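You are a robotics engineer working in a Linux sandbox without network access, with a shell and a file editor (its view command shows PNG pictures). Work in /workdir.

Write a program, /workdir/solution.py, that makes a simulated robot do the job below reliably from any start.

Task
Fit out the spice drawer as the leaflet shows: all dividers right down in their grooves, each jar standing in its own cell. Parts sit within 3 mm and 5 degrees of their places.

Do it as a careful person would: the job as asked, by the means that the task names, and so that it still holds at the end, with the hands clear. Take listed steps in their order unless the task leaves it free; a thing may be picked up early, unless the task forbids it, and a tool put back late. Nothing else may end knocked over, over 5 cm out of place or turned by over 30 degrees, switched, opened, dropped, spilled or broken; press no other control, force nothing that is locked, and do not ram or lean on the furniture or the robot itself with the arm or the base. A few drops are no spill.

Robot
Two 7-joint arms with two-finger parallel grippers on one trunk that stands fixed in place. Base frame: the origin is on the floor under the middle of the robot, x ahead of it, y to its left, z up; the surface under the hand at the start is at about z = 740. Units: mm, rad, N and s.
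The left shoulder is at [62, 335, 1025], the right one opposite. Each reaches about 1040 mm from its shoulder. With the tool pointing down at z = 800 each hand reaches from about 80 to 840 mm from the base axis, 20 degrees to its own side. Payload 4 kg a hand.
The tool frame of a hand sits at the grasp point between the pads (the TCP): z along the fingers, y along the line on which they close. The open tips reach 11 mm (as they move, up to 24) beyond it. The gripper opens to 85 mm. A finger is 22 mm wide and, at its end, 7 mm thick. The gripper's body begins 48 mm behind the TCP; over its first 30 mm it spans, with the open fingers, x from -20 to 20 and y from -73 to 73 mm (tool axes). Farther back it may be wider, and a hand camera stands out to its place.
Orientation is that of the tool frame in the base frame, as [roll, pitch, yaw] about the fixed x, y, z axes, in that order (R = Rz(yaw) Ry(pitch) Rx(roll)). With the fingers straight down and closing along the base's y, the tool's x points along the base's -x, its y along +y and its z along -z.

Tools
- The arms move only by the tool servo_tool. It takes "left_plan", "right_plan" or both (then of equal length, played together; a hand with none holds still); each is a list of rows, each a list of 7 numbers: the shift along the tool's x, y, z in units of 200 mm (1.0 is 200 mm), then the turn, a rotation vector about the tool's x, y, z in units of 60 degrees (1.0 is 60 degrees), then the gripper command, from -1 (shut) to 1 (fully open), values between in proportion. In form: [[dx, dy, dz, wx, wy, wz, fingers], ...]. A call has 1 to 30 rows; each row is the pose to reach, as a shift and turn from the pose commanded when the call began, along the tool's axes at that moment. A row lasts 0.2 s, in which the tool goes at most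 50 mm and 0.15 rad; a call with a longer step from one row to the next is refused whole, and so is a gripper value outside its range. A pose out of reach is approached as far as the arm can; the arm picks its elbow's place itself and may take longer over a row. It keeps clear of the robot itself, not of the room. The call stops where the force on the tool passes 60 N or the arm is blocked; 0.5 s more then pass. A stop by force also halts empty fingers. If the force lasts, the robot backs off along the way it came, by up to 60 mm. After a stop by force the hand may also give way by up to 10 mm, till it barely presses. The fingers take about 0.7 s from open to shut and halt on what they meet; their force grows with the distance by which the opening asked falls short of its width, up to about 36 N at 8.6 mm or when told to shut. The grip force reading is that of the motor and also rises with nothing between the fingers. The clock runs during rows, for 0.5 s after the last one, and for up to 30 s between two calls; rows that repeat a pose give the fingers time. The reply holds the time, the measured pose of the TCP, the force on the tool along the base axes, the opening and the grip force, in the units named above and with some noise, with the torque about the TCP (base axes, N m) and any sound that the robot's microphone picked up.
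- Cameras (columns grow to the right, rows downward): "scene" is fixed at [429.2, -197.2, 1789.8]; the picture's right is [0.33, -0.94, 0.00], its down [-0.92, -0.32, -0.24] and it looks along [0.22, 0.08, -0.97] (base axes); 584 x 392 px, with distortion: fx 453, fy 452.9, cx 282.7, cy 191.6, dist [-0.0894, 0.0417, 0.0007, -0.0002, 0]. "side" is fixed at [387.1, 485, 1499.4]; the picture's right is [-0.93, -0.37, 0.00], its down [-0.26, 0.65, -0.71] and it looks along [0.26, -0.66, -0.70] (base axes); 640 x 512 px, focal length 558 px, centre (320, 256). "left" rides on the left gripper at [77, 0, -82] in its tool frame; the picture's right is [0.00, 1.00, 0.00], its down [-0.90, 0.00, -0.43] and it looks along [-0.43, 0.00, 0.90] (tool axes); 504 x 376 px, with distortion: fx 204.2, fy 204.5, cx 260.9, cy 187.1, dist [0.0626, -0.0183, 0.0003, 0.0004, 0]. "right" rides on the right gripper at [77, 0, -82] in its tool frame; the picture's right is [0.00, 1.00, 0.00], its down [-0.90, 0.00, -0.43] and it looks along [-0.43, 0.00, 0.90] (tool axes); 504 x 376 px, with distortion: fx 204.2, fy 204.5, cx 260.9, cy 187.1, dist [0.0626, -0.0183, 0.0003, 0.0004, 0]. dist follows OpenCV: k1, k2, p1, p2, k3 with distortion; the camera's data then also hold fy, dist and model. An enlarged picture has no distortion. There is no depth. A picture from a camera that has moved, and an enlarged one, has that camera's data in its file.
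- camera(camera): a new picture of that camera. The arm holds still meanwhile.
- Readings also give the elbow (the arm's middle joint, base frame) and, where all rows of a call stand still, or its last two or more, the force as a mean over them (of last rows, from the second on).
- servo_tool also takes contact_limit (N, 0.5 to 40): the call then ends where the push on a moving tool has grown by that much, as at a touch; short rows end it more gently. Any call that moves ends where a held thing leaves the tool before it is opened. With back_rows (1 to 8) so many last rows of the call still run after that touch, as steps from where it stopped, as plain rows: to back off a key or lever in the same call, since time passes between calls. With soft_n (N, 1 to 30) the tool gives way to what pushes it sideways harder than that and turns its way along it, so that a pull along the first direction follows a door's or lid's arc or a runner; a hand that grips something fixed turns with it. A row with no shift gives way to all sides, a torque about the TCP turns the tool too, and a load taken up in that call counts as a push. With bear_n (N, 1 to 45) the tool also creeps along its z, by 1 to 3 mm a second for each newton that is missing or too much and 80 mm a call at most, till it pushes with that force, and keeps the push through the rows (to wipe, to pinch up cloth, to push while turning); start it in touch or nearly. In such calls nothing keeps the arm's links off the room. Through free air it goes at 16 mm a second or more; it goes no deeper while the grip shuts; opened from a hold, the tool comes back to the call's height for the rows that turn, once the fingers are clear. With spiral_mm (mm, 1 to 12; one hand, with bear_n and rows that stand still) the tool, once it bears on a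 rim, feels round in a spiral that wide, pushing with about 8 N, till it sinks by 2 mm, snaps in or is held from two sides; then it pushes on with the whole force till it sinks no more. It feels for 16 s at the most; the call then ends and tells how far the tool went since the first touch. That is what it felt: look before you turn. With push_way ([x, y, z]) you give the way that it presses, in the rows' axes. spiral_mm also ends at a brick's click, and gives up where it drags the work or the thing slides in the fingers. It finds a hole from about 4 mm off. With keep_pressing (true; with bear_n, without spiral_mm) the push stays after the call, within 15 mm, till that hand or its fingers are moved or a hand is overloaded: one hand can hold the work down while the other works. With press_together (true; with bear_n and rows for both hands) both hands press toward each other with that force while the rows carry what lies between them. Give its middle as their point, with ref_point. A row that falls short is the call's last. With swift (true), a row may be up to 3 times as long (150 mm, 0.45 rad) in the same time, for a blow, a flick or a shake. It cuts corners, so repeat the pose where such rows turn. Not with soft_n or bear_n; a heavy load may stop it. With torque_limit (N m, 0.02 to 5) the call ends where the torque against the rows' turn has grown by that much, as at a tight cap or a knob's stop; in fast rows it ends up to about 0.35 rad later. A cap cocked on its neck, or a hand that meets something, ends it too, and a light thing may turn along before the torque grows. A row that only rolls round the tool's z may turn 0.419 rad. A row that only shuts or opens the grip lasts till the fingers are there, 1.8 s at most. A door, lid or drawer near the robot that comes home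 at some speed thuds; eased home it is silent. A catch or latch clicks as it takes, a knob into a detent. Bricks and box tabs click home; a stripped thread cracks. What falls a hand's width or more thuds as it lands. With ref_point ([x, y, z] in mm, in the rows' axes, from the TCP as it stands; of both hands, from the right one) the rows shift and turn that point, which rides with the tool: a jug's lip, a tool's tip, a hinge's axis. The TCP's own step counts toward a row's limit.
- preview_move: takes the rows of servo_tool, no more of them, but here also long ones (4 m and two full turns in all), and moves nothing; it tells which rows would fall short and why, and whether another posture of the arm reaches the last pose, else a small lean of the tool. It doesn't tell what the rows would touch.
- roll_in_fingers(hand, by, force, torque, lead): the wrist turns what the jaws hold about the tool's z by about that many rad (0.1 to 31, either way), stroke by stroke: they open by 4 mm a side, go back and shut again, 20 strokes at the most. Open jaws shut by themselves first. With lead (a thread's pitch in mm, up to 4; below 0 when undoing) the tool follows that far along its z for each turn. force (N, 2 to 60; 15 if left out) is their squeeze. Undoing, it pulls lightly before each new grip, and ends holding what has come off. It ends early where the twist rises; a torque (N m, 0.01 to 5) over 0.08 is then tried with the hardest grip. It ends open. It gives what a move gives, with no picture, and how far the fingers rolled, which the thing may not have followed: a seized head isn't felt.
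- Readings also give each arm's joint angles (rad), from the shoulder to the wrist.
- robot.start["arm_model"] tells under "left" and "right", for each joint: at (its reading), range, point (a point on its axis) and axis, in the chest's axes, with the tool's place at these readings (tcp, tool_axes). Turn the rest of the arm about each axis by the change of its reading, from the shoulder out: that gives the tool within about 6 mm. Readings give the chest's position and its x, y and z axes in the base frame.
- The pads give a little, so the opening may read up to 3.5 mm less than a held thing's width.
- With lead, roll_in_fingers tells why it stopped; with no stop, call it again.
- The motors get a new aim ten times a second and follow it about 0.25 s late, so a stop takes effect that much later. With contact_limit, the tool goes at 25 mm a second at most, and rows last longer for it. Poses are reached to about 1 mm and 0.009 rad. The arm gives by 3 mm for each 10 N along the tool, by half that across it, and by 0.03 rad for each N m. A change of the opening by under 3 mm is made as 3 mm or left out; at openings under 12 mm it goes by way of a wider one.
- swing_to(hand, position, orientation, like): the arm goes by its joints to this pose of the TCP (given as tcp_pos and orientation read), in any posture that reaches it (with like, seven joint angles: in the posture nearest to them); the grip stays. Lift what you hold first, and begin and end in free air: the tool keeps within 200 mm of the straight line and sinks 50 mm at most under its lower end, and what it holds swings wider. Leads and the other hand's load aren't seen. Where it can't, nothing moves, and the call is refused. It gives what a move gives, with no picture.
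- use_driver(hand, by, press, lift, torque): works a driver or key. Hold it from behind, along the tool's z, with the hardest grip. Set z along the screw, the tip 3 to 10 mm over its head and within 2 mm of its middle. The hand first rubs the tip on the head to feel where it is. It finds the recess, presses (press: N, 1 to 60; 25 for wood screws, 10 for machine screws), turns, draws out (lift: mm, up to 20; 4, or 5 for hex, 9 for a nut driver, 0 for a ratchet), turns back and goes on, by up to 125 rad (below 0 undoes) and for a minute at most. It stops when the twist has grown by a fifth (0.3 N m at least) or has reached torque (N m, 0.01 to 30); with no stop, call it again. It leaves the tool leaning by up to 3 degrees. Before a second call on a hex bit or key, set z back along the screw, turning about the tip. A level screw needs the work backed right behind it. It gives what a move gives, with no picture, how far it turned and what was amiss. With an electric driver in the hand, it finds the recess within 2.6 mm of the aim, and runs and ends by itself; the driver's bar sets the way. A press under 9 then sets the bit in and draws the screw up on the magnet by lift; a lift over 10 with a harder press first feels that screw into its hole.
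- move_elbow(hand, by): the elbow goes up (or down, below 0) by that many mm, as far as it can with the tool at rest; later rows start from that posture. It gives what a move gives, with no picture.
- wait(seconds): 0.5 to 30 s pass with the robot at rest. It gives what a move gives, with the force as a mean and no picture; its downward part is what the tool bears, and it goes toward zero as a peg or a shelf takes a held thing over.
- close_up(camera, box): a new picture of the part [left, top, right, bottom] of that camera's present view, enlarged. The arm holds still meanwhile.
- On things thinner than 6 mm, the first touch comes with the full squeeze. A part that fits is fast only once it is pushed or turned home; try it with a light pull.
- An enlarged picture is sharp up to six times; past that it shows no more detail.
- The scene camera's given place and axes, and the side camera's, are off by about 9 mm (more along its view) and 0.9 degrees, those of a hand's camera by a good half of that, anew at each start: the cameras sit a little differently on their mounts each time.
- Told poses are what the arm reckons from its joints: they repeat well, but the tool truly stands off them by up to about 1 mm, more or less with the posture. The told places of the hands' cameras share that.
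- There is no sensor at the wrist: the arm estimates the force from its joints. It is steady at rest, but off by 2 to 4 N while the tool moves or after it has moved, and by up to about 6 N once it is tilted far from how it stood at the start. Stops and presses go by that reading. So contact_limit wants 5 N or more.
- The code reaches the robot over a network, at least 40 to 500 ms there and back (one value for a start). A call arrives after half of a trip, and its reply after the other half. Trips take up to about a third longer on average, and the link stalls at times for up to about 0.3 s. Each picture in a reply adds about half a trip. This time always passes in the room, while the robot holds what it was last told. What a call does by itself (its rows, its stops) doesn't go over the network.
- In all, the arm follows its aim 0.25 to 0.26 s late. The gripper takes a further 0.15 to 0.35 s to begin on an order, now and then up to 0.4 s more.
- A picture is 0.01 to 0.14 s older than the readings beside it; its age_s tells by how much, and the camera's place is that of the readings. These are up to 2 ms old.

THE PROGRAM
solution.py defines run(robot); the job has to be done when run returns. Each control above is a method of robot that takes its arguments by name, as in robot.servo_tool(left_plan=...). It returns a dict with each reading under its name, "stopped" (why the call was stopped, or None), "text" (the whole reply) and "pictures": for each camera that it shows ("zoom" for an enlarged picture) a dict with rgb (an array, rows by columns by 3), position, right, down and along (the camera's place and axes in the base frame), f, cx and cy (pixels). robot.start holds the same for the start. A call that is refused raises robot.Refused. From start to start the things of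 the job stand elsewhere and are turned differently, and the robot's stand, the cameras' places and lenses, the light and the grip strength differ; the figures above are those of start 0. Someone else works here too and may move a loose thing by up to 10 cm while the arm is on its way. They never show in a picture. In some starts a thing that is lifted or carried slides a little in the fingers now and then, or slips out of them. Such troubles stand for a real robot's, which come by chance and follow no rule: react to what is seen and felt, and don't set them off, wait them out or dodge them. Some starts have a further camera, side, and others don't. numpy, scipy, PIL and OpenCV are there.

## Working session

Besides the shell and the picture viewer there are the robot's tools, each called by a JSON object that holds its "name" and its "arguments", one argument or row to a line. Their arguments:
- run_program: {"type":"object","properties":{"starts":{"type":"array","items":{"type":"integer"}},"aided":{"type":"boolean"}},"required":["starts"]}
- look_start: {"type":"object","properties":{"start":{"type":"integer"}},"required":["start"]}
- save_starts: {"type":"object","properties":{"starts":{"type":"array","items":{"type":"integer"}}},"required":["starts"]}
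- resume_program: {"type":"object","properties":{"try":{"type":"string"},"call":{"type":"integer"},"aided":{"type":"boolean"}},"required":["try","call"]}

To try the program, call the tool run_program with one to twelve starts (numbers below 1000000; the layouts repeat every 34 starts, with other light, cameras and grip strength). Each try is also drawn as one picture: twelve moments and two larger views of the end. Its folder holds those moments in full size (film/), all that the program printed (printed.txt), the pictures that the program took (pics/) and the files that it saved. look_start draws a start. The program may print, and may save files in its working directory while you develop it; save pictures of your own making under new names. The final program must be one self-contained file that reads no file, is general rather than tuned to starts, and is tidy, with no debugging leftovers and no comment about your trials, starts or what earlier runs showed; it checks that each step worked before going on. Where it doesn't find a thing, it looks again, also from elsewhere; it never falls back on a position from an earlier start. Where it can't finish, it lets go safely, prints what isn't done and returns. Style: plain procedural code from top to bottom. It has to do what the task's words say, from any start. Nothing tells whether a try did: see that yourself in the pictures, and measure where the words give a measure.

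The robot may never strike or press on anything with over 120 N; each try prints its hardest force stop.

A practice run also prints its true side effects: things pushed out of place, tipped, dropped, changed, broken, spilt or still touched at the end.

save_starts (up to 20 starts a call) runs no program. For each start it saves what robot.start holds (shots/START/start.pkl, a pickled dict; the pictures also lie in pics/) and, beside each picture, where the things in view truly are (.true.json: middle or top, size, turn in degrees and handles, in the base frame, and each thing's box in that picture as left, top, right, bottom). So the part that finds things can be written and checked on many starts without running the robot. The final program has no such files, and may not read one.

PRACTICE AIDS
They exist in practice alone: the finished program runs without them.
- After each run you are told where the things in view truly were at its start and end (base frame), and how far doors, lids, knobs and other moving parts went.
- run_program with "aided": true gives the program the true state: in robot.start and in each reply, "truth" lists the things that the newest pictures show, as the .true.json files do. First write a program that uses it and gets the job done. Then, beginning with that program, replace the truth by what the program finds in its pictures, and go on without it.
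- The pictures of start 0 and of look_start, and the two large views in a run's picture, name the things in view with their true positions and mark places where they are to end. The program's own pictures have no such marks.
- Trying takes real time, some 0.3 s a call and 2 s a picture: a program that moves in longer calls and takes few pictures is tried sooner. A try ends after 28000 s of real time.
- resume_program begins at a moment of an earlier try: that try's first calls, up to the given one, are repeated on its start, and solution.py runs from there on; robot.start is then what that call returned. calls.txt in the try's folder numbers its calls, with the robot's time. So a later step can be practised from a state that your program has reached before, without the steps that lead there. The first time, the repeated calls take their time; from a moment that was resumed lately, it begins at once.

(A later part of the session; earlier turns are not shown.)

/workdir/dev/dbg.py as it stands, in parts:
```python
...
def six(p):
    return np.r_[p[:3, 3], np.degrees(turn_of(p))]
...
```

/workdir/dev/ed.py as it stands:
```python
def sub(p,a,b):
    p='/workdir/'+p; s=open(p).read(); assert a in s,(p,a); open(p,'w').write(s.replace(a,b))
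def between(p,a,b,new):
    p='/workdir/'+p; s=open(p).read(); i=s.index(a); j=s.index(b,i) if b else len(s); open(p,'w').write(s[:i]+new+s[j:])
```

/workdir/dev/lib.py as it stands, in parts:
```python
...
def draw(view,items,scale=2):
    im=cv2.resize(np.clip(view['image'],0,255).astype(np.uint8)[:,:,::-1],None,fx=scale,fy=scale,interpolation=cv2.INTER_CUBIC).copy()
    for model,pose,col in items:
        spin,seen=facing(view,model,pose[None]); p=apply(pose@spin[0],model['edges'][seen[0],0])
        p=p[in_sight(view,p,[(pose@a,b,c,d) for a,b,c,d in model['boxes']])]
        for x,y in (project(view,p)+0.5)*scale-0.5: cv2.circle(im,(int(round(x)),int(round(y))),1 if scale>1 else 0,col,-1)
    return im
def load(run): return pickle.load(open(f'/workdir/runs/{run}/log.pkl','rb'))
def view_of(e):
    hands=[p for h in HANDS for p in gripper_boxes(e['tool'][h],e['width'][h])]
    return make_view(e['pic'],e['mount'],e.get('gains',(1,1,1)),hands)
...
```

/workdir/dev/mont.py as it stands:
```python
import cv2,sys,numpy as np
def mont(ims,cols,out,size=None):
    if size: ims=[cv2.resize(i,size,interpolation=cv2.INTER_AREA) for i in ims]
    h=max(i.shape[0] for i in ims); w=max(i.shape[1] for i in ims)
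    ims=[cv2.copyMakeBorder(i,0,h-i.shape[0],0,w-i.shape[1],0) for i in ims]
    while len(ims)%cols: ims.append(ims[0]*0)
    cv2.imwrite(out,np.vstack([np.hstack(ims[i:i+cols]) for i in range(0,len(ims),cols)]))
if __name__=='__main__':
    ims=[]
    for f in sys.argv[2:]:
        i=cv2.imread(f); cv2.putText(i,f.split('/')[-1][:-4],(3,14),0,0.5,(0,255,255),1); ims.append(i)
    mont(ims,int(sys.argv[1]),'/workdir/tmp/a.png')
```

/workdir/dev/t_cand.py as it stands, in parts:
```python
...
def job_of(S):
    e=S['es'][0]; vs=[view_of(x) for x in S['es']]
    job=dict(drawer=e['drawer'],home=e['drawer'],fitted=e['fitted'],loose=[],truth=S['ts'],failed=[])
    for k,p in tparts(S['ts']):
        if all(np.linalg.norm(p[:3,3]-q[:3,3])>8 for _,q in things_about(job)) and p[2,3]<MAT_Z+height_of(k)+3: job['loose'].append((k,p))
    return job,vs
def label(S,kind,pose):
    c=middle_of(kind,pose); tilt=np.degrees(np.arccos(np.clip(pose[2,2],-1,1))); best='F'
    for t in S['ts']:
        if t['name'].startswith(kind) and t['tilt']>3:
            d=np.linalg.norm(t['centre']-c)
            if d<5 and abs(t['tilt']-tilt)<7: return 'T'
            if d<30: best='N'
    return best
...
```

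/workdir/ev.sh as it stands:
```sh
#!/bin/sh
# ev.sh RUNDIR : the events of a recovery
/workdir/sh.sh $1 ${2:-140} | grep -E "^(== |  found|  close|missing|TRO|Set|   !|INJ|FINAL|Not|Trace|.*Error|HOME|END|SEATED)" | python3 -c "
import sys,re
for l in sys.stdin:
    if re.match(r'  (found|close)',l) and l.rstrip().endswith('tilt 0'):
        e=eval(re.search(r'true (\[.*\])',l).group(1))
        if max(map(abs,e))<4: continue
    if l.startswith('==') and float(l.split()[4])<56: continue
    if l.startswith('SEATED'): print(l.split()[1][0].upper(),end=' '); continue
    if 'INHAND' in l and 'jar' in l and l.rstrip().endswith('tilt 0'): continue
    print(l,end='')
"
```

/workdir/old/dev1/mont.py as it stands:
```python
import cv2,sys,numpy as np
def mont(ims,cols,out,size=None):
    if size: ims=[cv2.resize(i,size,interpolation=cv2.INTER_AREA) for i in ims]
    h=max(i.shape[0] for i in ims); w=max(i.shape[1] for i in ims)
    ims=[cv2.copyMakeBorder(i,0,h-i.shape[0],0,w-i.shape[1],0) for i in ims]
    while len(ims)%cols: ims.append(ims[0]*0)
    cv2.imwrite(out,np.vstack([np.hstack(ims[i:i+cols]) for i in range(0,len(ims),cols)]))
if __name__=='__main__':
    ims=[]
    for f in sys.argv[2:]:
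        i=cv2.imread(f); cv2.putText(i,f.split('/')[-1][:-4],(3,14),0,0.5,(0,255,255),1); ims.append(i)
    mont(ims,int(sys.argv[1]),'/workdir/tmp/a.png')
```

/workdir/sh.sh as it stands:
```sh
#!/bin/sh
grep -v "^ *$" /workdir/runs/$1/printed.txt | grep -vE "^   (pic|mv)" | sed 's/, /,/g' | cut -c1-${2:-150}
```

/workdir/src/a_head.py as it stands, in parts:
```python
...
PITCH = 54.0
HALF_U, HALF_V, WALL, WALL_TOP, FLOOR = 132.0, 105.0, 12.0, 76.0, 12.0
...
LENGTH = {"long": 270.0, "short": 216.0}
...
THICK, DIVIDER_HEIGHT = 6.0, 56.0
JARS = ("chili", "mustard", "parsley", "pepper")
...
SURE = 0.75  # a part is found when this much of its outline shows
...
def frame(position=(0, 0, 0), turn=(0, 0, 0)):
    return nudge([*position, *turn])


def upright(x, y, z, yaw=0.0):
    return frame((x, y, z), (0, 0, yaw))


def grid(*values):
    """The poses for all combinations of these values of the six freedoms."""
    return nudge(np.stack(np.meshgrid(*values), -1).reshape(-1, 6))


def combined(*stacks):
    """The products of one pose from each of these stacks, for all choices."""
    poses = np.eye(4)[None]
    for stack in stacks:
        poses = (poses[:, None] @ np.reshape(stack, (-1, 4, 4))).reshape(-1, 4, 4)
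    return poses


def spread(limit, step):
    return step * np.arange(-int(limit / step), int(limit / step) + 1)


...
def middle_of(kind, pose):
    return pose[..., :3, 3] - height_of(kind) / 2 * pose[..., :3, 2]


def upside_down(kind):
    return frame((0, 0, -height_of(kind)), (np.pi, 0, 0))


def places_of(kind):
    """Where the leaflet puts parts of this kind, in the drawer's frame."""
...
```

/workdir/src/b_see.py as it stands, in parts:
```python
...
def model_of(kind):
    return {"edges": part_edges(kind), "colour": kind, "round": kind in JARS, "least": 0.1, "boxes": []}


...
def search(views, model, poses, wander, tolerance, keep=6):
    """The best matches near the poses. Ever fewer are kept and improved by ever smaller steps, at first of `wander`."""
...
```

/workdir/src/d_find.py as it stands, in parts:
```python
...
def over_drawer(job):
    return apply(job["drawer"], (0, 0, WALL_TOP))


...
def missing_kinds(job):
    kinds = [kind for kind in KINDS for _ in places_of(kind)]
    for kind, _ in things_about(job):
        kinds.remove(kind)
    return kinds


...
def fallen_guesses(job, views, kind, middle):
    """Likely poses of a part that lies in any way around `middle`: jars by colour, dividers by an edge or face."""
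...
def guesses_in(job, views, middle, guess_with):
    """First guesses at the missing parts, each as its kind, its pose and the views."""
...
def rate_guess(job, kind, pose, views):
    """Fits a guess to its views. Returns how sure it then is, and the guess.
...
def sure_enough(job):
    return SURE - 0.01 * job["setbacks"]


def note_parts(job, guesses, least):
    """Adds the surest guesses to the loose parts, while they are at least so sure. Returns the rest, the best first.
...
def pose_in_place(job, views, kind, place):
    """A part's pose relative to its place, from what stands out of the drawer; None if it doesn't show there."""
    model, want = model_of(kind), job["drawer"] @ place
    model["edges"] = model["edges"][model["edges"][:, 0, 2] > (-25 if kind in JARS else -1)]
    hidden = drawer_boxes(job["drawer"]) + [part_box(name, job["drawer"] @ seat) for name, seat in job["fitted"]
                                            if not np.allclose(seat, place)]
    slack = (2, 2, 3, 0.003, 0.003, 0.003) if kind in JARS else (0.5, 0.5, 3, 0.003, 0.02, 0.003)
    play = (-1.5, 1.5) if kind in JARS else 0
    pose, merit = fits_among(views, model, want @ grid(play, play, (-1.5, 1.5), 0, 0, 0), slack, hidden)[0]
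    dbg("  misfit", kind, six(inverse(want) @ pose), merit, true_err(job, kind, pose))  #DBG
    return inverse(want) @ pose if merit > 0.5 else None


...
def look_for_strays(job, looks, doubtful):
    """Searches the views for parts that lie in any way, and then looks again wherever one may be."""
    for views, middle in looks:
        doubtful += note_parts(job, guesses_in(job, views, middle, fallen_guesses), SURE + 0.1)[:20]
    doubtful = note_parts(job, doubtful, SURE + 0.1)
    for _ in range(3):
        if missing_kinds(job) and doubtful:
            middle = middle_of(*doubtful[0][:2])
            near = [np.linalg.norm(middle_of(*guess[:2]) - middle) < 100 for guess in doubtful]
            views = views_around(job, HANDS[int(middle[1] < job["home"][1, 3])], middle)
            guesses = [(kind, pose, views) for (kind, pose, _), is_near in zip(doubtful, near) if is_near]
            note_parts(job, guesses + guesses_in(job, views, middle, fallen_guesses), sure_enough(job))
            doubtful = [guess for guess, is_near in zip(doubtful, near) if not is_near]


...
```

```bash
cd /workdir && ./ev.sh 038_start95 150 | cut -c1-150; echo; ./ev.sh 031_start75 | head -60
```

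```text
missing []
   !CHANGED long divider [661.0,327.0,782.0] yaw -2.0 tilt 0 [754.0,810.0] from [666.0,327.0,782.0]
INJECTED long 2 at [612. 329. 900.]
Setback: injected drop.
TROUBLE 177.8 held long
missing []
L INJECTED long 2 at [663. 241. 900.]
Setback: injected drop.
TROUBLE 366.6 held long
missing []
L L    !CHANGED short divider [680.0,20.0,853.0] yaw 0.0 tilt 2 [820.0,885.0] from [654.0,-159.0,782.0]
INJECTED short 12 at [648.  19. 938.]
Setback: injected drop.
TROUBLE 594.1 held short
missing ['short']
Setback: a short part is not to be seen.
TROUBLE 811.8 survey
missing ['short']
   !CHANGED short divider [680.0,52.0,828.0] yaw -1.0 tilt 90 [820.0,835.0] from [680.0,20.0,853.0]
S    !CHANGED short divider [649.0,-202.0,782.0] yaw -2.0 tilt 0 [754.0,810.0] from [653.0,-202.0,782.0]
INJECTED short 2 at [ 624. -201.  907.]
Setback: injected drop.
TROUBLE 1812.5 held short
missing []
   !CHANGED short divider [658.0,-125.0,782.0] yaw -2.0 tilt 0 [754.0,810.0] from [654.0,-159.0,782.0]
INJECTED short 5 at [ 629. -134.  934.]
Setback: injected drop.
TROUBLE 1927.2 held short
missing []
   !CHANGED spice drawer [665.0,63.0,800.0] yaw -91.0 tilt 0 [754.0,846.0] from [664.0,41.0,800.0]
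   !CHANGED long divider [685.0,62.0,794.0] yaw -91.0 tilt 0 [766.0,822.0] from [684.0,41.0,794.0]
   !CHANGED long divider [739.0,61.0,794.0] yaw -91.0 tilt 0 [766.0,822.0] from [738.0,39.0,794.0]
   !CHANGED long divider [631.0,63.0,794.0] yaw -91.0 tilt 0 [766.0,822.0] from [630.0,41.0,794.0]
   !CHANGED short divider [686.0,143.0,794.0] yaw -1.0 tilt 0 [766.0,822.0] from [686.0,122.0,794.0]
   !CHANGED short divider [681.0,74.0,828.0] yaw 0.0 tilt 90 [820.0,835.0] from [680.0,52.0,828.0]
   !INHAND short divider [-0.7,0.4,-1.5] tilt 3
   !INHAND short divider [-0.7,0.4,-1.5] tilt 3
   !INHAND short divider [-0.7,0.4,-1.5] tilt 3
   !INHAND short divider [-1.5,0.2,-1.5] tilt 3
   !INHAND short divider [-1.5,0.2,-1.5] tilt 3
   !INHAND short divider [-1.5,1.2,-1.5] tilt 3
Setback: the part cannot be put in as it is held.
TROUBLE 2115.3 held short
missing ['short']
   !CHANGED short divider [689.0,123.0,835.0] yaw -3.0 tilt 98 [827.0,842.0] from [686.0,122.0,845.0]
   !INHAND short divider [-1.0,0.3,-2.0] tilt 3
   !INHAND short divider [-1.0,0.3,-2.0] tilt 3
   !INHAND short divider [-1.0,0.3,-2.0] tilt 3
   !INHAND short divider [-0.3,0.8,-1.9] tilt 3
   !INHAND short divider [-0.3,0.8,-1.9] tilt 3
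   !INHAND short divider [-0.3,0.8,-1.9] tilt 3
   !INHAND short divider [-0.5,0.8,-1.6] tilt 3
   !INHAND short divider [-0.5,0.8,-1.6] tilt 3
   !INHAND short divider [-0.5,0.8,-1.6] tilt 3
   !INHAND short divider [-1.6,1.2,-1.9] tilt 3
   !INHAND short divider [-1.6,1.2,-1.9] tilt 3
   !INHAND short divider [-1.6,1.2,-1.9] tilt 3
Setback: the part does not go home.
TROUBLE 2987.4 held short
Not done: short divider,short divider,mustard jar,parsley jar,chili jar,pepper jar
FINAL BAD 11 l0.3 l0.6 l0.3 s44.6/t90 s64.0/t2 s0.5 s36.3/t90 c213.4(-213.1,-3.6) m284.0(-276.0,-65.7) p360.0(-330.7,-141.8) p442.8(-385.3,-217.8)
END 3006.2

missing []
   !CHANGED spice drawer [662.0,-94.0,800.0] yaw -91.0 tilt 0 [754.0,846.0] from [693.0,-93.0,800.0]
L L L    !INHAND short divider [1.2,0.1,-3.3] tilt 0
   !INHAND short divider [1.2,0.4,-3.4] tilt 0
   !INHAND short divider [1.2,0.4,-3.4] tilt 0
   !INHAND short divider [1.2,0.4,-3.4] tilt 0
S S    !CHANGED short divider [681.0,-376.0,782.0] yaw -1.0 tilt 9 [754.0,810.0] from [684.0,-379.0,782.0]
INJECTED short 4 at [ 653. -392.  934.]
Setback: injected drop.
TROUBLE 407.0 held short
  found short [680.3,-371.7,810.4,-9.1,-0.1,-0.6] 0.94 true [0.7,0.3,-0.8] tilt 9
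missing []
  close short [680.0,-371.7,808.6,-9.1,-0.1,-0.6] 0.95 true [1.0,-0.1,1.1] tilt 9
  close short [679.1,-371.7,810.2,-9.1,-0.1,-0.6] 1.0 true [1.9,0.3,-0.5] tilt 9
S    !CHANGED short divider [684.0,-195.0,828.0] yaw -1.0 tilt 90 [820.0,835.0] from [681.0,-120.0,845.0]
INJECTED short 5 at [ 653. -234.  933.]
Setback: injected drop.
TROUBLE 578.6 held short
  found short [683.5,-168.2,829.8,-89.0,-1.2,-1.6] 0.85 true [0.5,1.4,1.2] tilt 90
missing []
Setback: no short part can be taken to its place.
TROUBLE 705.4 slide
  found short [683.3,-167.8,829.5,-89.9,-1.2,-1.4] 0.84 true [0.8,1.5,0.8] tilt 90
missing []
Setback: no short part can be taken to its place.
TROUBLE 860.7 slide
  found short [683.4,-168.0,829.2,-90.7,-1.1,-1.4] 0.86 true [0.7,1.6,1.0] tilt 90
missing []
Setback: no short part can be taken to its place.
TROUBLE 1011.1 slide
   !CHANGED long divider [764.0,-94.0,794.0] yaw 90.0 tilt 0 [766.0,822.0] from [736.0,-94.0,794.0]
   !CHANGED long divider [711.0,-93.0,794.0] yaw -90.0 tilt 0 [766.0,822.0] from [736.0,-94.0,794.0]
   !CHANGED long divider [657.0,-93.0,794.0] yaw -90.0 tilt 0 [766.0,822.0] from [682.0,-94.0,794.0]
   !CHANGED short divider [713.0,-195.0,828.0] yaw 0.0 tilt 90 [820.0,835.0] from [684.0,-195.0,828.0]
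   !CHANGED short divider [711.0,-12.0,794.0] yaw 0.0 tilt 0 [766.0,822.0] from [684.0,-13.0,794.0]
   !CHANGED short divider [711.0,-66.0,794.0] yaw 0.0 tilt 0 [766.0,822.0] from [683.0,-66.0,794.0]
   !CHANGED short divider [710.0,-120.0,794.0] yaw 0.0 tilt 0 [766.0,822.0] from [682.0,-120.0,794.0]
Not done: short divider,chili jar,mustard jar,parsley jar,pepper jar
FINAL BAD 11 l1.2 l0.2 l0.3 s40.0/t90 s0.2 s0.2 s0.7 c238.7(-237.0,25.2) m303.4(-297.0,-60.8) p377.8(-352.0,-136.8) p459.4(-407.0,-212.8)
END 1068.3
```

View /workdir/runs/038_start95/film.png

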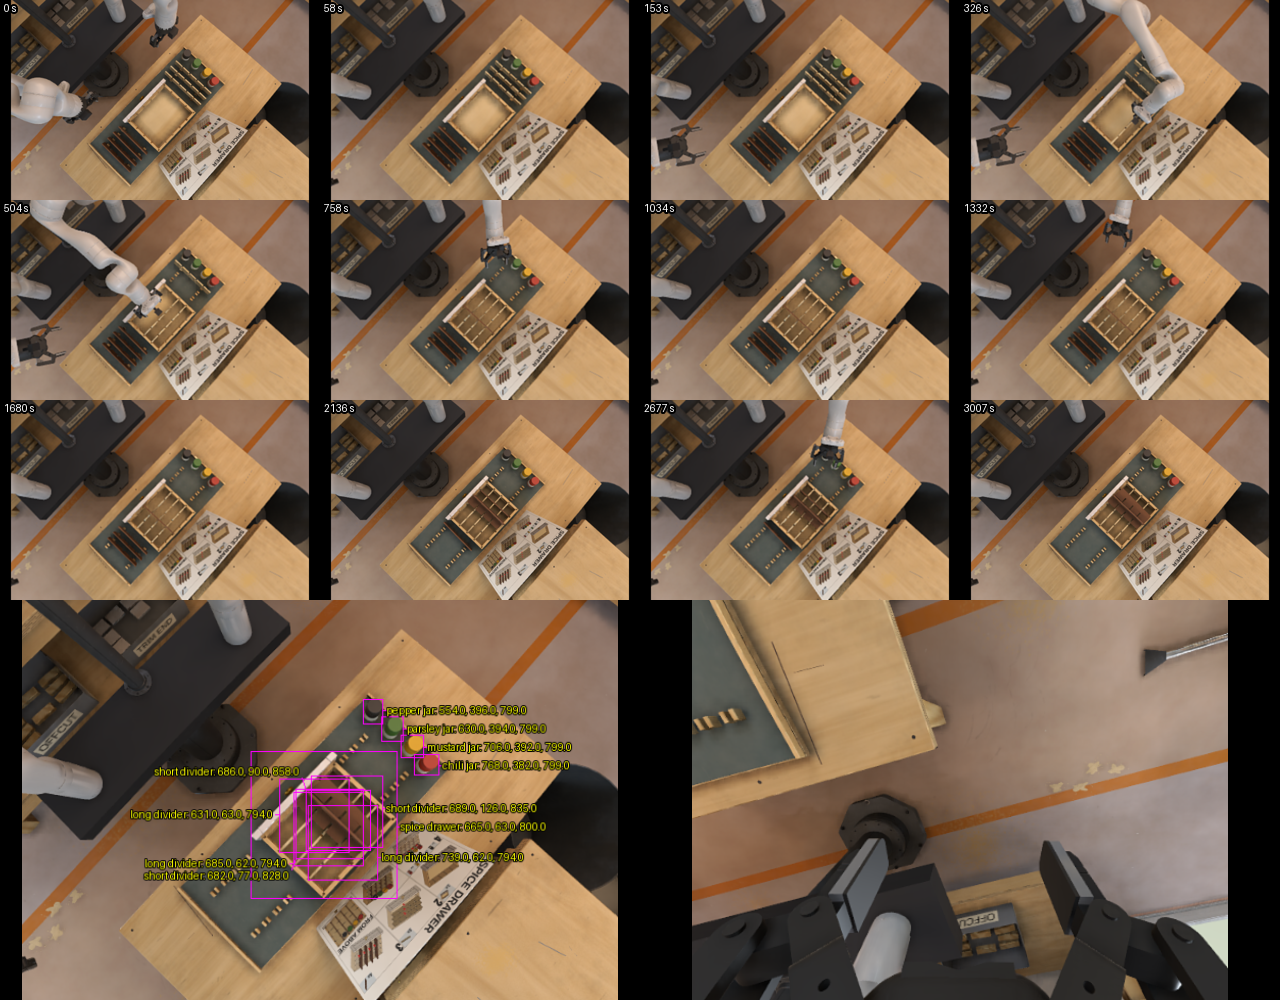

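```bash
cd /workdir && grep -v "^   mv" runs/038_start95/printed.txt | sed 's/, /,/g' | cut -c1-150 | awk '/INJECTED short 12/{p=1} p' | head -110; cat dev/t_det.py; cat dev/lib.py
```

```text
INJECTED short 12 at [648.  19. 938.]
Setback: injected drop.
TROUBLE 594.1 held short
   pic 73 scene find
  drawer 0.95 vs last [-3.4,7.5,-3.6,0.1,0.2,0.5] vs true [-2.8,8.8,-3.7,0.1,0.2,0.1]
   pic 74 right calib
  drawer 0.87 vs last [2.8,-7.6,2.7,-0.1,-0.0,-0.5] vs true [0.2,1.1,0.2,-0.1,-0.0,-0.4]
   pic 75 left survey
   pic 76 left survey
   pic 77 left survey
  found mustard [705.8,392.3,842.9,-0.2,0.7,3.0] 1.03 true [0.8,-0.1,1.1] tilt 0
  found parsley [629.5,394.5,842.8,-0.2,0.6,-1.8] 1.0 true [1.0,-0.3,1.2] tilt 0
  found pepper [553.0,396.2,843.5,-0.1,-0.2,1.8] 0.98 true [0.9,-0.1,0.5] tilt 0
  found chili [768.8,381.6,843.0,-0.3,0.5,-2.6] 0.93 true [-0.4,-0.4,1.0] tilt 0
   pic 78 right survey
   pic 79 right survey
   pic 80 right survey
  found short [652.8,-245.1,810.3,0.3,0.0,-1.4] 0.97 true [-0.8,-0.1,-0.3] tilt 0
  found short [654.7,-159.0,810.5,0.1,0.2,-1.3] 0.92 true [-0.6,-0.0,-0.5] tilt 0
  found short [653.8,-202.1,810.4,-0.2,0.2,-1.3] 0.86 true [-0.7,0.1,-0.4] tilt 0
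   pic 81 right survey
  drawer 0.88 vs last [0.1,0.0,-0.2,-0.1,0.0,-0.0] vs true [0.2,1.3,-0.0,-0.1,0.0,-0.4]
   pic 82 left survey
  drawer 0.81 vs last [-0.8,-2.5,-0.5,-0.0,0.1,-0.2] vs true [-0.6,-1.1,-0.5,-0.0,0.1,-0.6]
  misfit short [0.0,-0.16,-1.41,-0.02,-0.28,0.26] 0.42 true [-5.2,-101.3,60.4] tilt 2
  misfit short [-0.0,-0.5,-0.21,0.01,0.16,-0.01] 0.3 true [-4.9,-47.0,59.2] tilt 2
  misfit short [0.0,-0.57,-1.41,0.0,1.67,0.53] 0.4 true [-5.8,7.1,60.3] tilt 2
  misfit short [0.0,1.26,4.6,-0.0,0.6,-0.06] 0.32 true [-5.2,59.2,54.4] tilt 2
   pic 83 right survey
   pic 84 right survey
   pic 85 right survey
     not short [682.3,64.1,822.7,73.0,-74.1,-67.9] 0.57 true [43.9,30.7,26.3] tilt 2
     not short [686.3,187.5,829.8,1.3,-0.0,-1.4] 0.5 true [-2.2,-167.0,55.1] tilt 2
     not short [687.2,187.6,830.1,1.2,-0.7,-1.1] 0.58 true [-3.7,-167.2,54.4] tilt 2
   pic 86 left survey
   pic 87 left survey
   pic 88 left survey
     not short [625.3,17.7,809.6,-77.9,-74.9,63.6] 0.54 true [3.5,-33.4,-33.2] tilt 2
   pic 89 left survey
   pic 90 left survey
   pic 91 left survey
     not short [781.3,11.2,850.4,55.5,54.0,75.9] 0.71 true [5.8,35.8,-67.0] tilt 2
missing ['short']
Setback: a short part is not to be seen.
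TROUBLE 811.8 survey
   pic 92 scene find
  drawer 0.95 vs last [-3.1,7.5,-3.7,0.1,0.1,0.5] vs true [-2.8,8.9,-3.7,0.1,0.1,0.1]
   pic 93 left calib
  drawer 0.88 vs last [2.8,-8.9,2.4,-0.2,-0.0,-0.7] vs true [0.2,-0.2,-0.1,-0.2,-0.0,-0.6]
   pic 94 left survey
   pic 95 left survey
   pic 96 left survey
  found mustard [706.1,392.4,842.6,-0.0,0.8,-3.7] 1.02 true [0.5,-0.3,1.4] tilt 0
  found parsley [629.7,394.6,842.7,-0.3,0.6,0.5] 1.01 true [0.7,-0.4,1.3] tilt 0
  found pepper [553.1,396.5,843.1,-0.1,-0.0,-1.8] 0.99 true [0.9,-0.4,0.9] tilt 0
  found chili [769.5,381.7,842.4,0.1,1.0,1.1] 0.97 true [-0.8,-0.8,1.6] tilt 0
     not short [496.2,171.5,806.6,-2.8,0.6,-90.8] 0.5 true [150.0,184.2,77.5] tilt 2
   pic 97 right survey
   pic 98 right survey
   pic 99 right survey
  found short [652.5,-244.9,810.6,0.0,0.0,-1.3] 0.93 true [-0.5,-0.1,-0.6] tilt 0
  found short [653.5,-202.0,810.8,0.3,0.1,-1.4] 0.91 true [-0.5,-0.2,-0.8] tilt 0
  found short [654.4,-158.9,810.5,0.2,0.1,-1.3] 0.92 true [-0.4,-0.2,-0.5] tilt 0
   pic 100 left survey
  drawer 0.87 vs last [-0.1,-0.5,-0.2,-0.2,0.0,-0.0] vs true [0.1,-0.5,-0.3,-0.2,0.0,-0.6]
   pic 101 right survey
  drawer 0.79 vs last [0.0,0.6,-0.1,-0.1,-0.0,0.2] vs true [0.1,0.4,-0.3,-0.1,-0.0,-0.4]
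  misfit short [0.0,0.06,-0.3,-0.0,0.27,-0.0] 0.4 true [-3.3,-101.7,59.6] tilt 2
  misfit short [-0.0,-1.3,4.36,0.01,-0.08,-0.14] 0.3 true [-3.0,-46.3,54.9] tilt 2
  misfit short [0.0,0.14,3.72,0.01,1.76,0.5] 0.56 true [-4.0,6.2,55.4] tilt 2
  misfit short [0.0,0.37,-2.61,0.0,-0.69,-0.06] 0.36 true [-2.8,60.0,61.9] tilt 2
   pic 102 left survey
   pic 103 left survey
   pic 104 left survey
     not short [681.5,64.8,820.6,73.9,-75.9,-66.9] 0.64 true [44.7,32.2,24.0] tilt 2
     not short [508.4,223.4,804.2,7.9,13.4,89.0] 0.52 true [-205.7,-158.7,103.4] tilt 2
     not short [681.5,64.9,821.2,73.4,-75.5,-67.2] 0.65 true [44.9,31.7,24.4] tilt 2
   pic 105 left survey
   pic 106 left survey
   pic 107 left survey
     not short [796.7,62.0,833.0,58.3,56.3,75.1] 0.58 true [-44.9,51.1,-77.7] tilt 2
   pic 108 left survey
   pic 109 left survey
   pic 110 left survey
     not short [482.0,148.8,811.5,6.6,-2.1,-90.7] 0.46 true [124.3,203.1,56.6] tilt 2
   pic 111 right survey
   pic 112 right survey
   pic 113 right survey
     not short [681.8,-91.9,826.3,80.7,-0.9,-1.3] 0.67 true [-4.7,44.4,-78.0] tilt 2
   pic 114 left survey
   pic 115 left survey
   pic 116 left survey
     not short [682.6,470.5,799.7,-27.5,0.1,-1.4] 0.66 true [8.3,-424.3,-132.4] tilt 2
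     not short [683.0,470.5,799.7,-27.4,0.0,-1.4] 0.67 true [7.9,-424.5,-131.9] tilt 2
   pic 117 left survey
   pic 118 left survey
   pic 119 left survey
     not short [597.9,491.3,770.0,-84.1,1.5,-1.1] 0.51 true [95.2,-131.6,-429.5] tilt 2
   pic 120 left survey
   pic 121 left survey
   pic 122 left survey
     not short [489.6,311.0,804.2,5.3,-10.5,-90.9] 0.68 true [288.4,200.3,25.5] tilt 2
   pic 123 left survey
   pic 124 left survey
   pic 125 left survey
     not short [442.6,166.0,756.4,-61.7,-63.3,70.0] 0.55 true [-134.5,-137.6,-195.5] tilt 2
     not short [442.6,166.4,756.3,-61.3,-62.9,70.3] 0.55 true [-135.2,-139.6,-194.2] tilt 2
   pic 126 left survey
   pic 127 left survey
   pic 128 left survey
import sys
__name__='x'
exec(open('/workdir/dev/t_cand.py').read())
os.makedirs('/workdir/tmp/det',exist_ok=True)
def starts_of(job,mid):
    return combined(upright(*mid[:2], job["drawer"][2, 3]), grid(0, 0, 0, 0, 0, spread(np.pi / 2, 0.065)), grid(spread(160, 40), spread(220, 9), np.arange(6, 120, 14), 0, 0, 0))
def edges_for(job,views,kind,mid,var):
    rows=line((-100, 0, 0), (100, 0, 0), spacing=16); slopes=spread(0.45,0.11)
    if var=='c': rows=rows+patch(spread(90,45),[0],[0],(0,0,1))
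    if var=='f': rows=rows+line((-100,56,0),(100,56,0),spacing=16)+patch(spread(90,45),[14,42],[0],(0,0,1)); slopes=[0]
    edge={**model_of(kind),'edges':np.array(rows,float)}; st=starts_of(job,mid)
    return np.concatenate([search(views, edge, st @ frame(turn=(0, s, 0)), (15, 5, 8, 0, 0.06, 0.04), 8, keep=40) for s in slopes])
def second(job,views,kind,E,S):
    rolls = grid(spread(40, 20), 0, 0, np.arange(0, 6.28, 0.26), 0, 0)
    poses = in_the_open(job, kind, combined(E, rolls), 3.7)
    poses = search(views, model_of(kind), poses, (12, 3, 3, 0.15, 0.02, 0.02), 6, keep=25)
    poses=combined(poses,grid(spread(PITCH, PITCH), 0, 0, 0, 0, 0),[np.eye(4), upside_down(kind)])
    best=0
    for p in poses:
        if min(np.linalg.norm(t['centre']-middle_of(kind,p)) for t in S['near'])<16:
            m,g=rate_guess(job,kind,p,views)
            if label(S,kind,g[1])=='T': best=max(best,m)
    return best
def cases():
    out=[]
    for f in sorted(os.listdir('/workdir/tmp/sets')):
        if f[:3]=='035': continue
        S=pickle.load(open('/workdir/tmp/sets/'+f,'rb'))
        for kind in LENGTH:
            near=[t for t in S['ts'] if t['name'].startswith(kind) and t['tilt']>8 and np.linalg.norm((t['centre']-S['mid'])[:2])<190]
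            if near: out.append((f,kind,tuple(np.round(np.array(near[0]['centre'])/12))))
    seen={}; 
    for f,k,c in out: seen.setdefault((f[:11],k,c),(f,k))
    return list(seen.values())
if sys.argv[1] in '01':
  C=cases(); print(len(C),flush=True)
  for f,kind in C[int(sys.argv[1])::2]:
    S=pickle.load(open('/workdir/tmp/sets/'+f,'rb')); job,vs=job_of(S); job['setbacks']=1
    S['near']=[t for t in S['ts'] if t['name'].startswith(kind) and t['tilt']>8 and np.linalg.norm((t['centre']-S['mid'])[:2])<190]
    cf=f'/workdir/tmp/det/{kind}{f}'; E=pickle.load(open(cf,'rb')) if os.path.exists(cf) else {}
    res=[]
    for combo in sys.argv[2:]:
        for v in combo:
            if v not in E: E[v]=edges_for(job,vs,kind,S['mid'],v)
        res.append(second(job,vs,kind,np.concatenate([E[v] for v in combo]),S))
    pickle.dump(E,open(cf,'wb'))
    print(f[:-4],kind,[(t['tilt'],t['centre'][2]) for t in S['near']],' '.join(f'{m:.2f}' for m in res),flush=True)
import sys,pickle,time,glob,json
sys.path.insert(0,'/workdir/dev')
src=''.join(open(f).read() for f in sorted(glob.glob('/workdir/src/*.py')))
exec(compile(src,'SRC','exec')); exec(open('/workdir/dev/dbg.py').read())
from mont import mont
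from truth import things
np.set_printoptions(precision=2,suppress=True,linewidth=200)
def tdrawer(ts):
    t=[t for t in ts if t['name']=='spice drawer'][0]
    return upright(*t['centre'][:2],MAT_Z,np.radians(t['yaw']))@frame((0,20,0))
def draw(view,items,scale=2):
    im=cv2.resize(np.clip(view['image'],0,255).astype(np.uint8)[:,:,::-1],None,fx=scale,fy=scale,interpolation=cv2.INTER_CUBIC).copy()
    for model,pose,col in items:
        spin,seen=facing(view,model,pose[None]); p=apply(pose@spin[0],model['edges'][seen[0],0])
        p=p[in_sight(view,p,[(pose@a,b,c,d) for a,b,c,d in model['boxes']])]
        for x,y in (project(view,p)+0.5)*scale-0.5: cv2.circle(im,(int(round(x)),int(round(y))),1 if scale>1 else 0,col,-1)
    return im
def load(run): return pickle.load(open(f'/workdir/runs/{run}/log.pkl','rb'))
def view_of(e):
    hands=[p for h in HANDS for p in gripper_boxes(e['tool'][h],e['width'][h])]
    return make_view(e['pic'],e['mount'],e.get('gains',(1,1,1)),hands)
def tparts(ts):
    return [(t['name'].split()[0],upright(*t['centre'][:2],t['centre'][2]+height_of(t['name'].split()[0])/2,np.radians(t['yaw']))) for t in ts if t['name'].split()[0] in KINDS and t['tilt']<2]
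def crop(view,im,pt,r,scale):
    x,y=((project(view,pt)+0.5)*scale).astype(int); im=np.pad(im,((r,r),(r,r),(0,0))); x=np.clip(x,0,im.shape[1]-2*r); y=np.clip(y,0,im.shape[0]-2*r)
    return im[y:y+2*r,x:x+2*r]
```

```bash
cd /workdir && cat dev/t_cand.py | head -40; ls tmp/sets | wc -l; cat > dev/t_top.py <<'E'
import sys
exec(open('/workdir/dev/lib.py').read())
L=load('038_start95')
def job_at(i):
    e=L[i]
    return dict(drawer=e['drawer'],home=e['drawer'],fitted=e['fitted'],loose=e['loose'],failed=[],setbacks=1,stands=[],truth=e['truth'])
ims=[]
for idx in ([83,84,85],[102,103,104]):
    job=job_at(idx[-1]); vs=[view_of(L[i]) for i in idx]
    t=[t for t in L[idx[-1]]['truth'] if t['name'].startswith('short') and t['centre'][2]>830][0]; print(t)
    true=upright(*t['centre'][:2],t['centre'][2]+28,np.radians(t['yaw']))
    for sl in (-0.03,0,0.03):
        m,g=rate_guess(job,'short',true@frame(turn=(0,sl,0)),vs); print('true rated',m,six(g[1]))
    ims+=[draw(v,[(model_of('short'),g[1],(0,255,0))],1) for v in vs]
    t0=time.time(); G=guesses_in(job,vs,over_drawer(job),fallen_guesses)
    d=[np.linalg.norm(middle_of('short',g[1])-t['centre']) for g in G]; print(len(G),np.sort(d)[:5],time.time()-t0)
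cv2.imwrite('/workdir/tmp/top.png',np.vstack([np.hstack(ims[:3]),np.hstack(ims[3:])]))
E
OMP_NUM_THREADS=1 python3 dev/t_top.py
```

```text
exec(open('/workdir/dev/lib.py').read())
import os
os.makedirs('/workdir/tmp/cands',exist_ok=True)
def job_of(S):
    e=S['es'][0]; vs=[view_of(x) for x in S['es']]
    job=dict(drawer=e['drawer'],home=e['drawer'],fitted=e['fitted'],loose=[],truth=S['ts'],failed=[])
    for k,p in tparts(S['ts']):
        if all(np.linalg.norm(p[:3,3]-q[:3,3])>8 for _,q in things_about(job)) and p[2,3]<MAT_Z+height_of(k)+3: job['loose'].append((k,p))
    return job,vs
def label(S,kind,pose):
    c=middle_of(kind,pose); tilt=np.degrees(np.arccos(np.clip(pose[2,2],-1,1))); best='F'
    for t in S['ts']:
        if t['name'].startswith(kind) and t['tilt']>3:
            d=np.linalg.norm(t['centre']-c)
            if d<5 and abs(t['tilt']-tilt)<7: return 'T'
            if d<30: best='N'
    return best
if __name__=='__main__':
  for f in sorted(os.listdir('/workdir/tmp/sets'))[int(sys.argv[1])::2]:
    if os.path.exists('/workdir/tmp/cands/'+f): continue
    S=pickle.load(open('/workdir/tmp/sets/'+f,'rb')); job,vs=job_of(S); out={}
    kinds={t['name'].split()[0] for t in S['ts'] if t['name'].split()[0] in KINDS and t['tilt']>3}
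    for kind in kinds:
        t0=time.time(); model, flip = model_of(kind), frame((0, 0, -height_of(kind)), (np.pi, 0, 0))
        shifts = grid(spread(PITCH, PITCH) if kind in LENGTH else 0, 0, 0, 0, 0, 0)
        poses = combined(fallen_guesses(job, vs, kind, S['mid']), shifts, [np.eye(4), flip])
        slack = (4, 4, 3, 0.06, 0.06 if kind in JARS else 0.02, 0.03)
        fits = fits_among(vs, model, in_the_open(job, kind, poses, 3), slack, obstacles(job))
        fits=[(p,m) for p,m in fits if m>0.3 and len(in_the_open(job,kind,p[None]))]
        out[kind]=fits; near=[t for t in S['ts'] if t['name'].startswith(kind) and t['tilt']>3 and np.linalg.norm((t['centre']-S['mid'])[:2])<230]
        b={l:max([m for p,m in fits if label(S,kind,p)==l],default=0) for l in 'TNF'}
        print(f[:-4],kind,'near',[t['tilt'] for t in near],' '.join(f'{l}{m:.2f}' for l,m in b.items()),round(time.time()-t0),flush=True)
    pickle.dump(out,open('/workdir/tmp/cands/'+f,'wb'))
350
{'name': 'short divider', 'centre': [680.0, 20.0, 853.0], 'size': [216.0, 6.0, 56.0], 'yaw': 0.0, 'tilt': 2, 'foot_top_z': [820.0, 885.0]}
true rated 0.8097380743342113 [682.49  19.53 880.25   0.29   1.8   -0.43]
true rated 0.8370280948200175 [682.51  19.52 880.28   0.35   2.02  -0.41]
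true rated 0.8320163886450103 [682.58  19.52 880.27   0.35   2.19  -0.4 ]
150 [40.62 40.62 42.   42.   42.62] 42.33208203315735
{'name': 'short divider', 'centre': [680.0, 20.0, 853.0], 'size': [216.0, 6.0, 56.0], 'yaw': 0.0, 'tilt': 2, 'foot_top_z': [820.0, 885.0]}
true rated 0.860352422907489 [680.93  19.4  880.51   0.31   2.34  -0.52]
true rated 0.8691629955947137 [680.96  19.4  880.5    0.31   2.4   -0.52]
true rated 0.8691629955947137 [680.97  19.4  880.5    0.31   2.44  -0.53]
150 [39.17 39.17 40.56 40.56 41.75] 41.33456015586853
```

```bash
cd /workdir && cp -r src old/src_038 && sed -i 's/np.arange(6, 120, 14)/np.arange(6, 135, 14)/' src/d_find.py && OMP_NUM_THREADS=1 python3 dev/t_top.py
```

```text
{'name': 'short divider', 'centre': [680.0, 20.0, 853.0], 'size': [216.0, 6.0, 56.0], 'yaw': 0.0, 'tilt': 2, 'foot_top_z': [820.0, 885.0]}
true rated 0.8097380743342113 [682.49  19.53 880.25   0.29   1.8   -0.43]
true rated 0.8370280948200175 [682.51  19.52 880.28   0.35   2.02  -0.41]
true rated 0.8320163886450103 [682.58  19.52 880.27   0.35   2.19  -0.4 ]
150 [40.62 40.62 41.37 41.37 42.  ] 41.47609734535217
{'name': 'short divider', 'centre': [680.0, 20.0, 853.0], 'size': [216.0, 6.0, 56.0], 'yaw': 0.0, 'tilt': 2, 'foot_top_z': [820.0, 885.0]}
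true rated 0.860352422907489 [680.93  19.4  880.51   0.31   2.34  -0.52]
true rated 0.8691629955947137 [680.96  19.4  880.5    0.31   2.4   -0.52]
true rated 0.8691629955947137 [680.97  19.4  880.5    0.31   2.44  -0.53]
150 [39.17 39.17 40.56 40.56 41.75] 40.80156397819519
```

View /workdir/tmp/top.png

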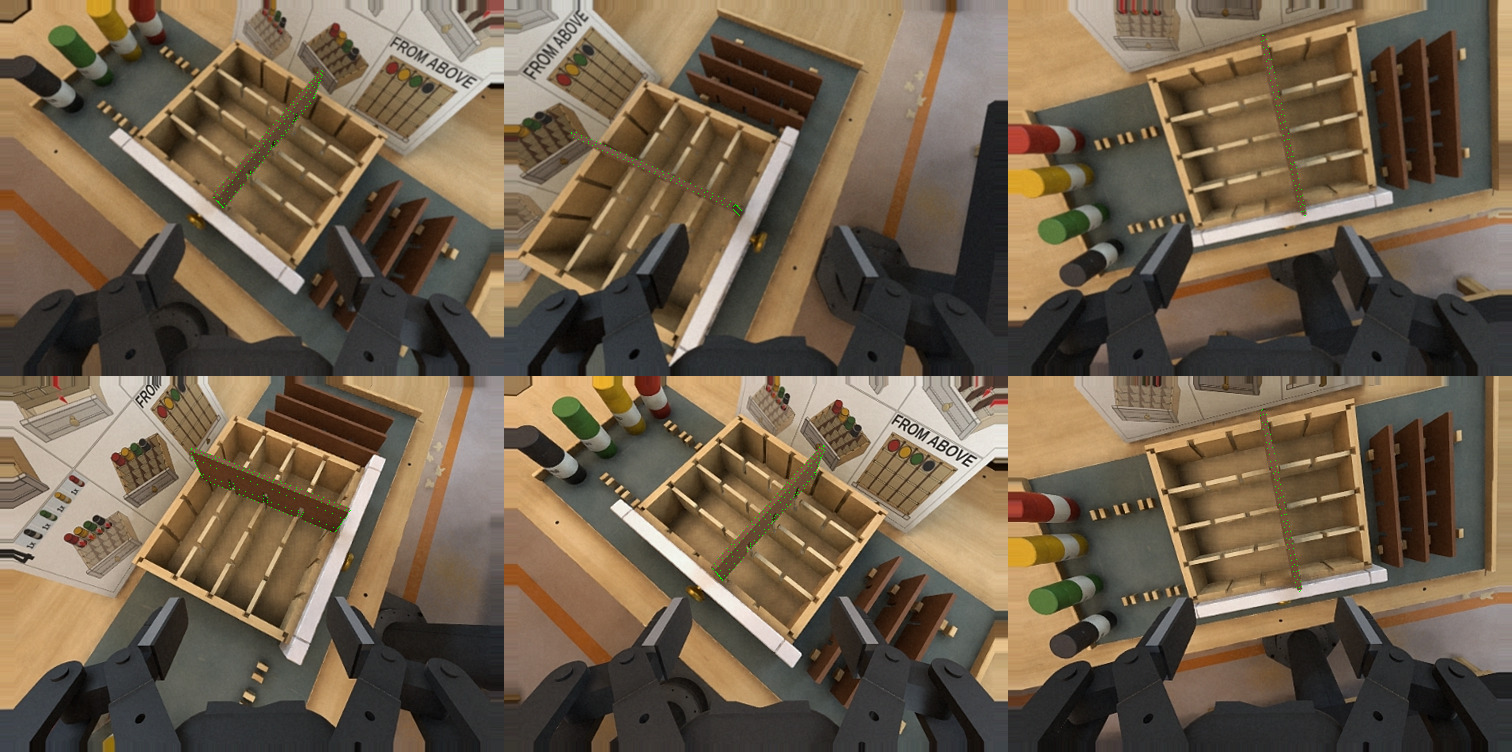

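```bash
cd /workdir && cp old/src_038/d_find.py src/d_find.py && python3 - <<'E'
import sys; sys.path.insert(0,'dev')
from ed import *
import inspect; print(inspect.signature(sub), inspect.signature(between))
E
grep -n "def standing_guesses" -A42 src/d_find.py
```

```text
(p, a, b) (p, a, b, new)
141:def standing_guesses(job, views, kind, middle):
142-    """Likely poses of a part that stands on the mat around `middle`."""
143-    step, turns = (7, 0) if kind in JARS else (9, spread(np.pi / 2, 0.07))
144-    top = job["drawer"][2, 3] + height_of(kind)
145-    poses = grid(middle[0] + spread(220, step), middle[1] + spread(220, step), top, 0, 0, turns)
146-    outside = np.abs(apply(inverse(job["drawer"]), poses[:, :3, 3])[:, :2]) > (HALF_U + 20, HALF_V + 20)
147-    wander = (15 if kind in LENGTH else 6, 6, 1, 0, 0, 0.04)
148-    return search(views, model_of(kind), poses[outside.any(1)], wander, step, keep=3 * len(places_of(kind)))
149-
150-
151-def fallen_guesses(job, views, kind, middle):
152-    """Likely poses of a part that lies in any way around `middle`: jars by colour, dividers by an edge or face."""
153-    centre = upright(*middle[:2], job["drawer"][2, 3])
154-    if kind in JARS:
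155-        spots = combined(centre, grid(spread(240, 9), spread(240, 9), np.arange(4, 150, 9), 0, 0, 0))
156-        votes = sum(colour_mask(view, kind)[pixel_index(view, project(view, spots[:, :3, 3]))] for view in views)
157-        spots = spots[(votes >= 2) & (distances(spots[:, :3, 3], obstacles(job)) > 8)]
158-        spots = spots[::1 + len(spots) // 4000]
159-        axes = combined(grid(0, 0, 0, 0, 0, np.arange(0, 6.28, 0.35)), grid(0, 0, 0, 0, np.arange(0, 3.2, 0.39), 0))
160-        poses, wander = combined(spots, axes, frame((0, 0, 20))), (6, 6, 6, 0.2, 0.2, 0)
161-    else:
162-        edge, far_edge = (line((-100, y, 0), (100, y, 0), spacing=16) for y in (0, DIVIDER_HEIGHT))
163-        face = edge + far_edge + patch(spread(90, 45), (14, 42), [0], (0, 0, 1))
164-        starts = combined(centre, grid(0, 0, 0, 0, 0, spread(np.pi / 2, 0.065)),
165-                          grid(spread(160, 40), spread(220, 9), np.arange(6, 120, 14), 0, 0, 0))
166-        edges = [search(views, {**model_of(kind), "edges": np.array(rows, float)}, starts @ frame(turn=(0, slope, 0)),
167-                        (15, 5, 8, 0, 0.06, 0.04), 8, keep=40)
168-                 for rows, slope in [(face, 0), *product([edge], spread(0.45, 0.11))]]
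169-        rolls = grid(spread(40, 20), 0, 0, np.arange(0, 6.28, 0.26), 0, 0)
170-        poses, wander = combined(np.concatenate(edges), rolls), (12, 3, 3, 0.15, 0.02, 0.02)
171-    poses = in_the_open(job, kind, poses, 3.7)
172-    return search(views, model_of(kind), poses, wander, 6, keep=25) if len(poses) else poses
173-
174-
175-def guesses_in(job, views, middle, guess_with):
176-    """First guesses at the missing parts, each as its kind, its pose and the views."""
177-    guesses = []
178-    for kind in dict.fromkeys(missing_kinds(job)):
179-        shifts = grid(spread(PITCH, PITCH) if kind in LENGTH else 0, 0, 0, 0, 0, 0)
180-        flips = [np.eye(4), upside_down(kind)] if guess_with is fallen_guesses else np.eye(4)
181-        guesses += [(kind, pose, views) for pose in combined(guess_with(job, views, kind, middle), shifts, flips)]
182-    return guesses
183-
```

```bash
cd /workdir && python3 - <<'E'
import sys; sys.path.insert(0,'dev')
from ed import *
p='src/d_find.py'
sub(p,'''def guesses_in(job, views, middle, guess_with):
    """First guesses at the missing parts, each as its kind, its pose and the views."""
    guesses = []
    for kind in dict.fromkeys(missing_kinds(job)):
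        shifts = grid(spread(PITCH, PITCH) if kind in LENGTH else 0, 0, 0, 0, 0, 0)
        flips = [np.eye(4), upside_down(kind)] if guess_with is fallen_guesses else np.eye(4)
''','''def stray_guesses(job, views, kind, middle):
    """Likely poses of a part that lies around `middle`, or of a divider that stands on top of the drawer."""
    poses = fallen_guesses(job, views, kind, middle)
    if kind in JARS:
        return poses
    perches = grid(spread(HALF_U, 9), spread(HALF_V, 9), WALL_TOP + DIVIDER_HEIGHT - 4, 0, 0, spread(np.pi / 2, 0.07))
    return np.r_[poses, search(views, model_of(kind), job["drawer"] @ perches, (15, 6, 5, 0, 0.03, 0.04), 9)]


def guesses_in(job, views, middle, guess_with):
    """First guesses at the missing parts, each as its kind, its pose and the views."""
    guesses = []
    for kind in dict.fromkeys(missing_kinds(job)):
        shifts = grid(spread(PITCH, PITCH) if kind in LENGTH else 0, 0, 0, 0, 0, 0)
        flips = [np.eye(4), upside_down(kind)] if guess_with is stray_guesses else np.eye(4)
''')
sub(p,'guesses_in(job, views, middle, fallen_guesses), SURE + 0.1)','guesses_in(job, views, middle, stray_guesses), SURE + 0.1)')
sub(p,'guesses_in(job, views, middle, fallen_guesses), sure_enough(job))','guesses_in(job, views, middle, stray_guesses), sure_enough(job))')
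sub(p,'if merit > 0.5 else None','if merit > (0.5 if kind in JARS else 0.66) else None')
E
sed -i 's/fallen_guesses/stray_guesses/' dev/t_top.py; cat >> dev/t_top.py <<'E'
E
sed -i 's/^cv2.imwrite.*$//' dev/t_top.py; cat >> dev/t_top.py <<'E'
    job['loose']=list(job['loose']); note_parts(job,G,0.75)
E
OMP_NUM_THREADS=1 python3 dev/t_top.py
```

```text
{'name': 'short divider', 'centre': [680.0, 20.0, 853.0], 'size': [216.0, 6.0, 56.0], 'yaw': 0.0, 'tilt': 2, 'foot_top_z': [820.0, 885.0]}
true rated 0.8097380743342113 [682.49  19.53 880.25   0.29   1.8   -0.43]
true rated 0.8370280948200175 [682.51  19.52 880.28   0.35   2.02  -0.41]
true rated 0.8320163886450103 [682.58  19.52 880.27   0.35   2.19  -0.4 ]
186 [2.62 2.62 2.77 2.77 6.61] 43.95354914665222
  found short [682.6, 19.5, 880.4, 0.4, 2.2, -0.4] 0.83 true [-1.6, 0.3, 0.6] tilt 2
{'name': 'short divider', 'centre': [680.0, 20.0, 853.0], 'size': [216.0, 6.0, 56.0], 'yaw': 0.0, 'tilt': 2, 'foot_top_z': [820.0, 885.0]}
true rated 0.860352422907489 [680.93  19.4  880.51   0.31   2.34  -0.52]
true rated 0.8691629955947137 [680.96  19.4  880.5    0.31   2.4   -0.52]
true rated 0.8691629955947137 [680.97  19.4  880.5    0.31   2.44  -0.53]
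186 [0.38 0.38 0.83 0.83 0.83] 42.53142285346985
  found short [681.0, 19.4, 880.5, 0.3, 2.5, -0.5] 0.88 true [0.2, 0.4, 0.5] tilt 2
```

```bash
cd /workdir && grep -n "misfit short" runs/031_start75/printed.txt | cut -c1-150; cat > dev/t_perch.py <<'E'
import sys
__name__='x'
exec(open('/workdir/dev/t_cand.py').read())
n=0
for f in sorted(os.listdir('/workdir/tmp/sets'))[int(sys.argv[1])::4]:
    S=pickle.load(open('/workdir/tmp/sets/'+f,'rb')); job,vs=job_of(S); job['setbacks']=1
    if np.linalg.norm((S['mid']-job['drawer'][:3,3])[:2])>150: continue
    out=[]
    for kind in LENGTH:
        if sum(k==kind for k,_ in job['fitted'])==len(places_of(kind)) or (kind=='short' and len(job['fitted'])<3): continue
        perches = grid(spread(HALF_U, 9), spread(HALF_V, 9), WALL_TOP + DIVIDER_HEIGHT - 4, 0, 0, spread(np.pi / 2, 0.07))
        P=search(vs, model_of(kind), job["drawer"] @ perches, (15, 6, 5, 0, 0.03, 0.04), 9)
        P=combined(P,grid(spread(PITCH, PITCH), 0, 0, 0, 0, 0),[np.eye(4), upside_down(kind)])
        R=[rate_guess(job,kind,p,vs) for p in P]
        m,g=max(R,key=lambda r:r[0]); out.append(f'{kind[0]}{m:.2f}{label(S,kind,g[1])}')
    if out: print(f[:-4],*out,flush=True)
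E
(OMP_NUM_THREADS=1 timeout 550 python3 dev/t_perch.py 0 > tmp/p0.txt &  OMP_NUM_THREADS=1 timeout 550 python3 dev/t_perch.py 1 > tmp/p1.txt; wait); cat tmp/p0.txt tmp/p1.txt | awk '{print $2}' | sort -k1.2 | tr '\n' ' '
```

```text
277:  misfit short [0.0, 0.38, 1.23, -0.0, 0.05, -0.06] 0.97 true [1.1, 0.8, -1.4] tilt 0
320:  misfit short [-0.0, 0.45, 1.11, -0.01, 0.0, 0.01] 0.93 true [1.0, 0.6, -1.1] tilt 0
377:  misfit short [0.0, 0.53, 2.19, -0.01, 0.27, -0.08] 0.36 true [1.2, 54.5, -2.0] tilt 0
378:  misfit short [0.0, 0.78, 2.16, -0.0, 0.27, -0.02] 0.32 true [1.2, 108.2, -2.0] tilt 0
434:  misfit short [0.0, 0.27, 0.78, -0.02, -0.02, -0.02] 0.93 true [0.8, 0.7, -0.5] tilt 0
488:  misfit short [-0.0, 0.93, 0.18, -0.05, -2.5, 0.04] 0.78 true [3.6, -21.1, 33.6] tilt 90
541:  misfit short [0.0, 0.9, -0.43, 0.01, -2.15, -0.01] 0.42 true [3.0, -22.1, 34.7] tilt 90
596:  misfit short [-0.0, 1.14, 0.39, -0.05, -2.53, 0.07] 0.78 true [3.5, -21.7, 33.3] tilt 90
l0.00F s0.26F l0.27F l0.28F l0.35F l0.36F s0.36F l0.37F l0.41F l0.42F l0.43F s0.43F s0.43F s0.43F l0.46F s0.46F l0.47F l0.47F s0.48F s0.49F s0.49F l0.50F l0.50F s0.50F s0.50F l0.51F l0.51F s0.51N s0.52F l0.52N l0.53N l0.54F l0.54F s0.54F s0.55F s0.55F s0.58F s0.58N s0.64T s0.66T s0.68T 
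```

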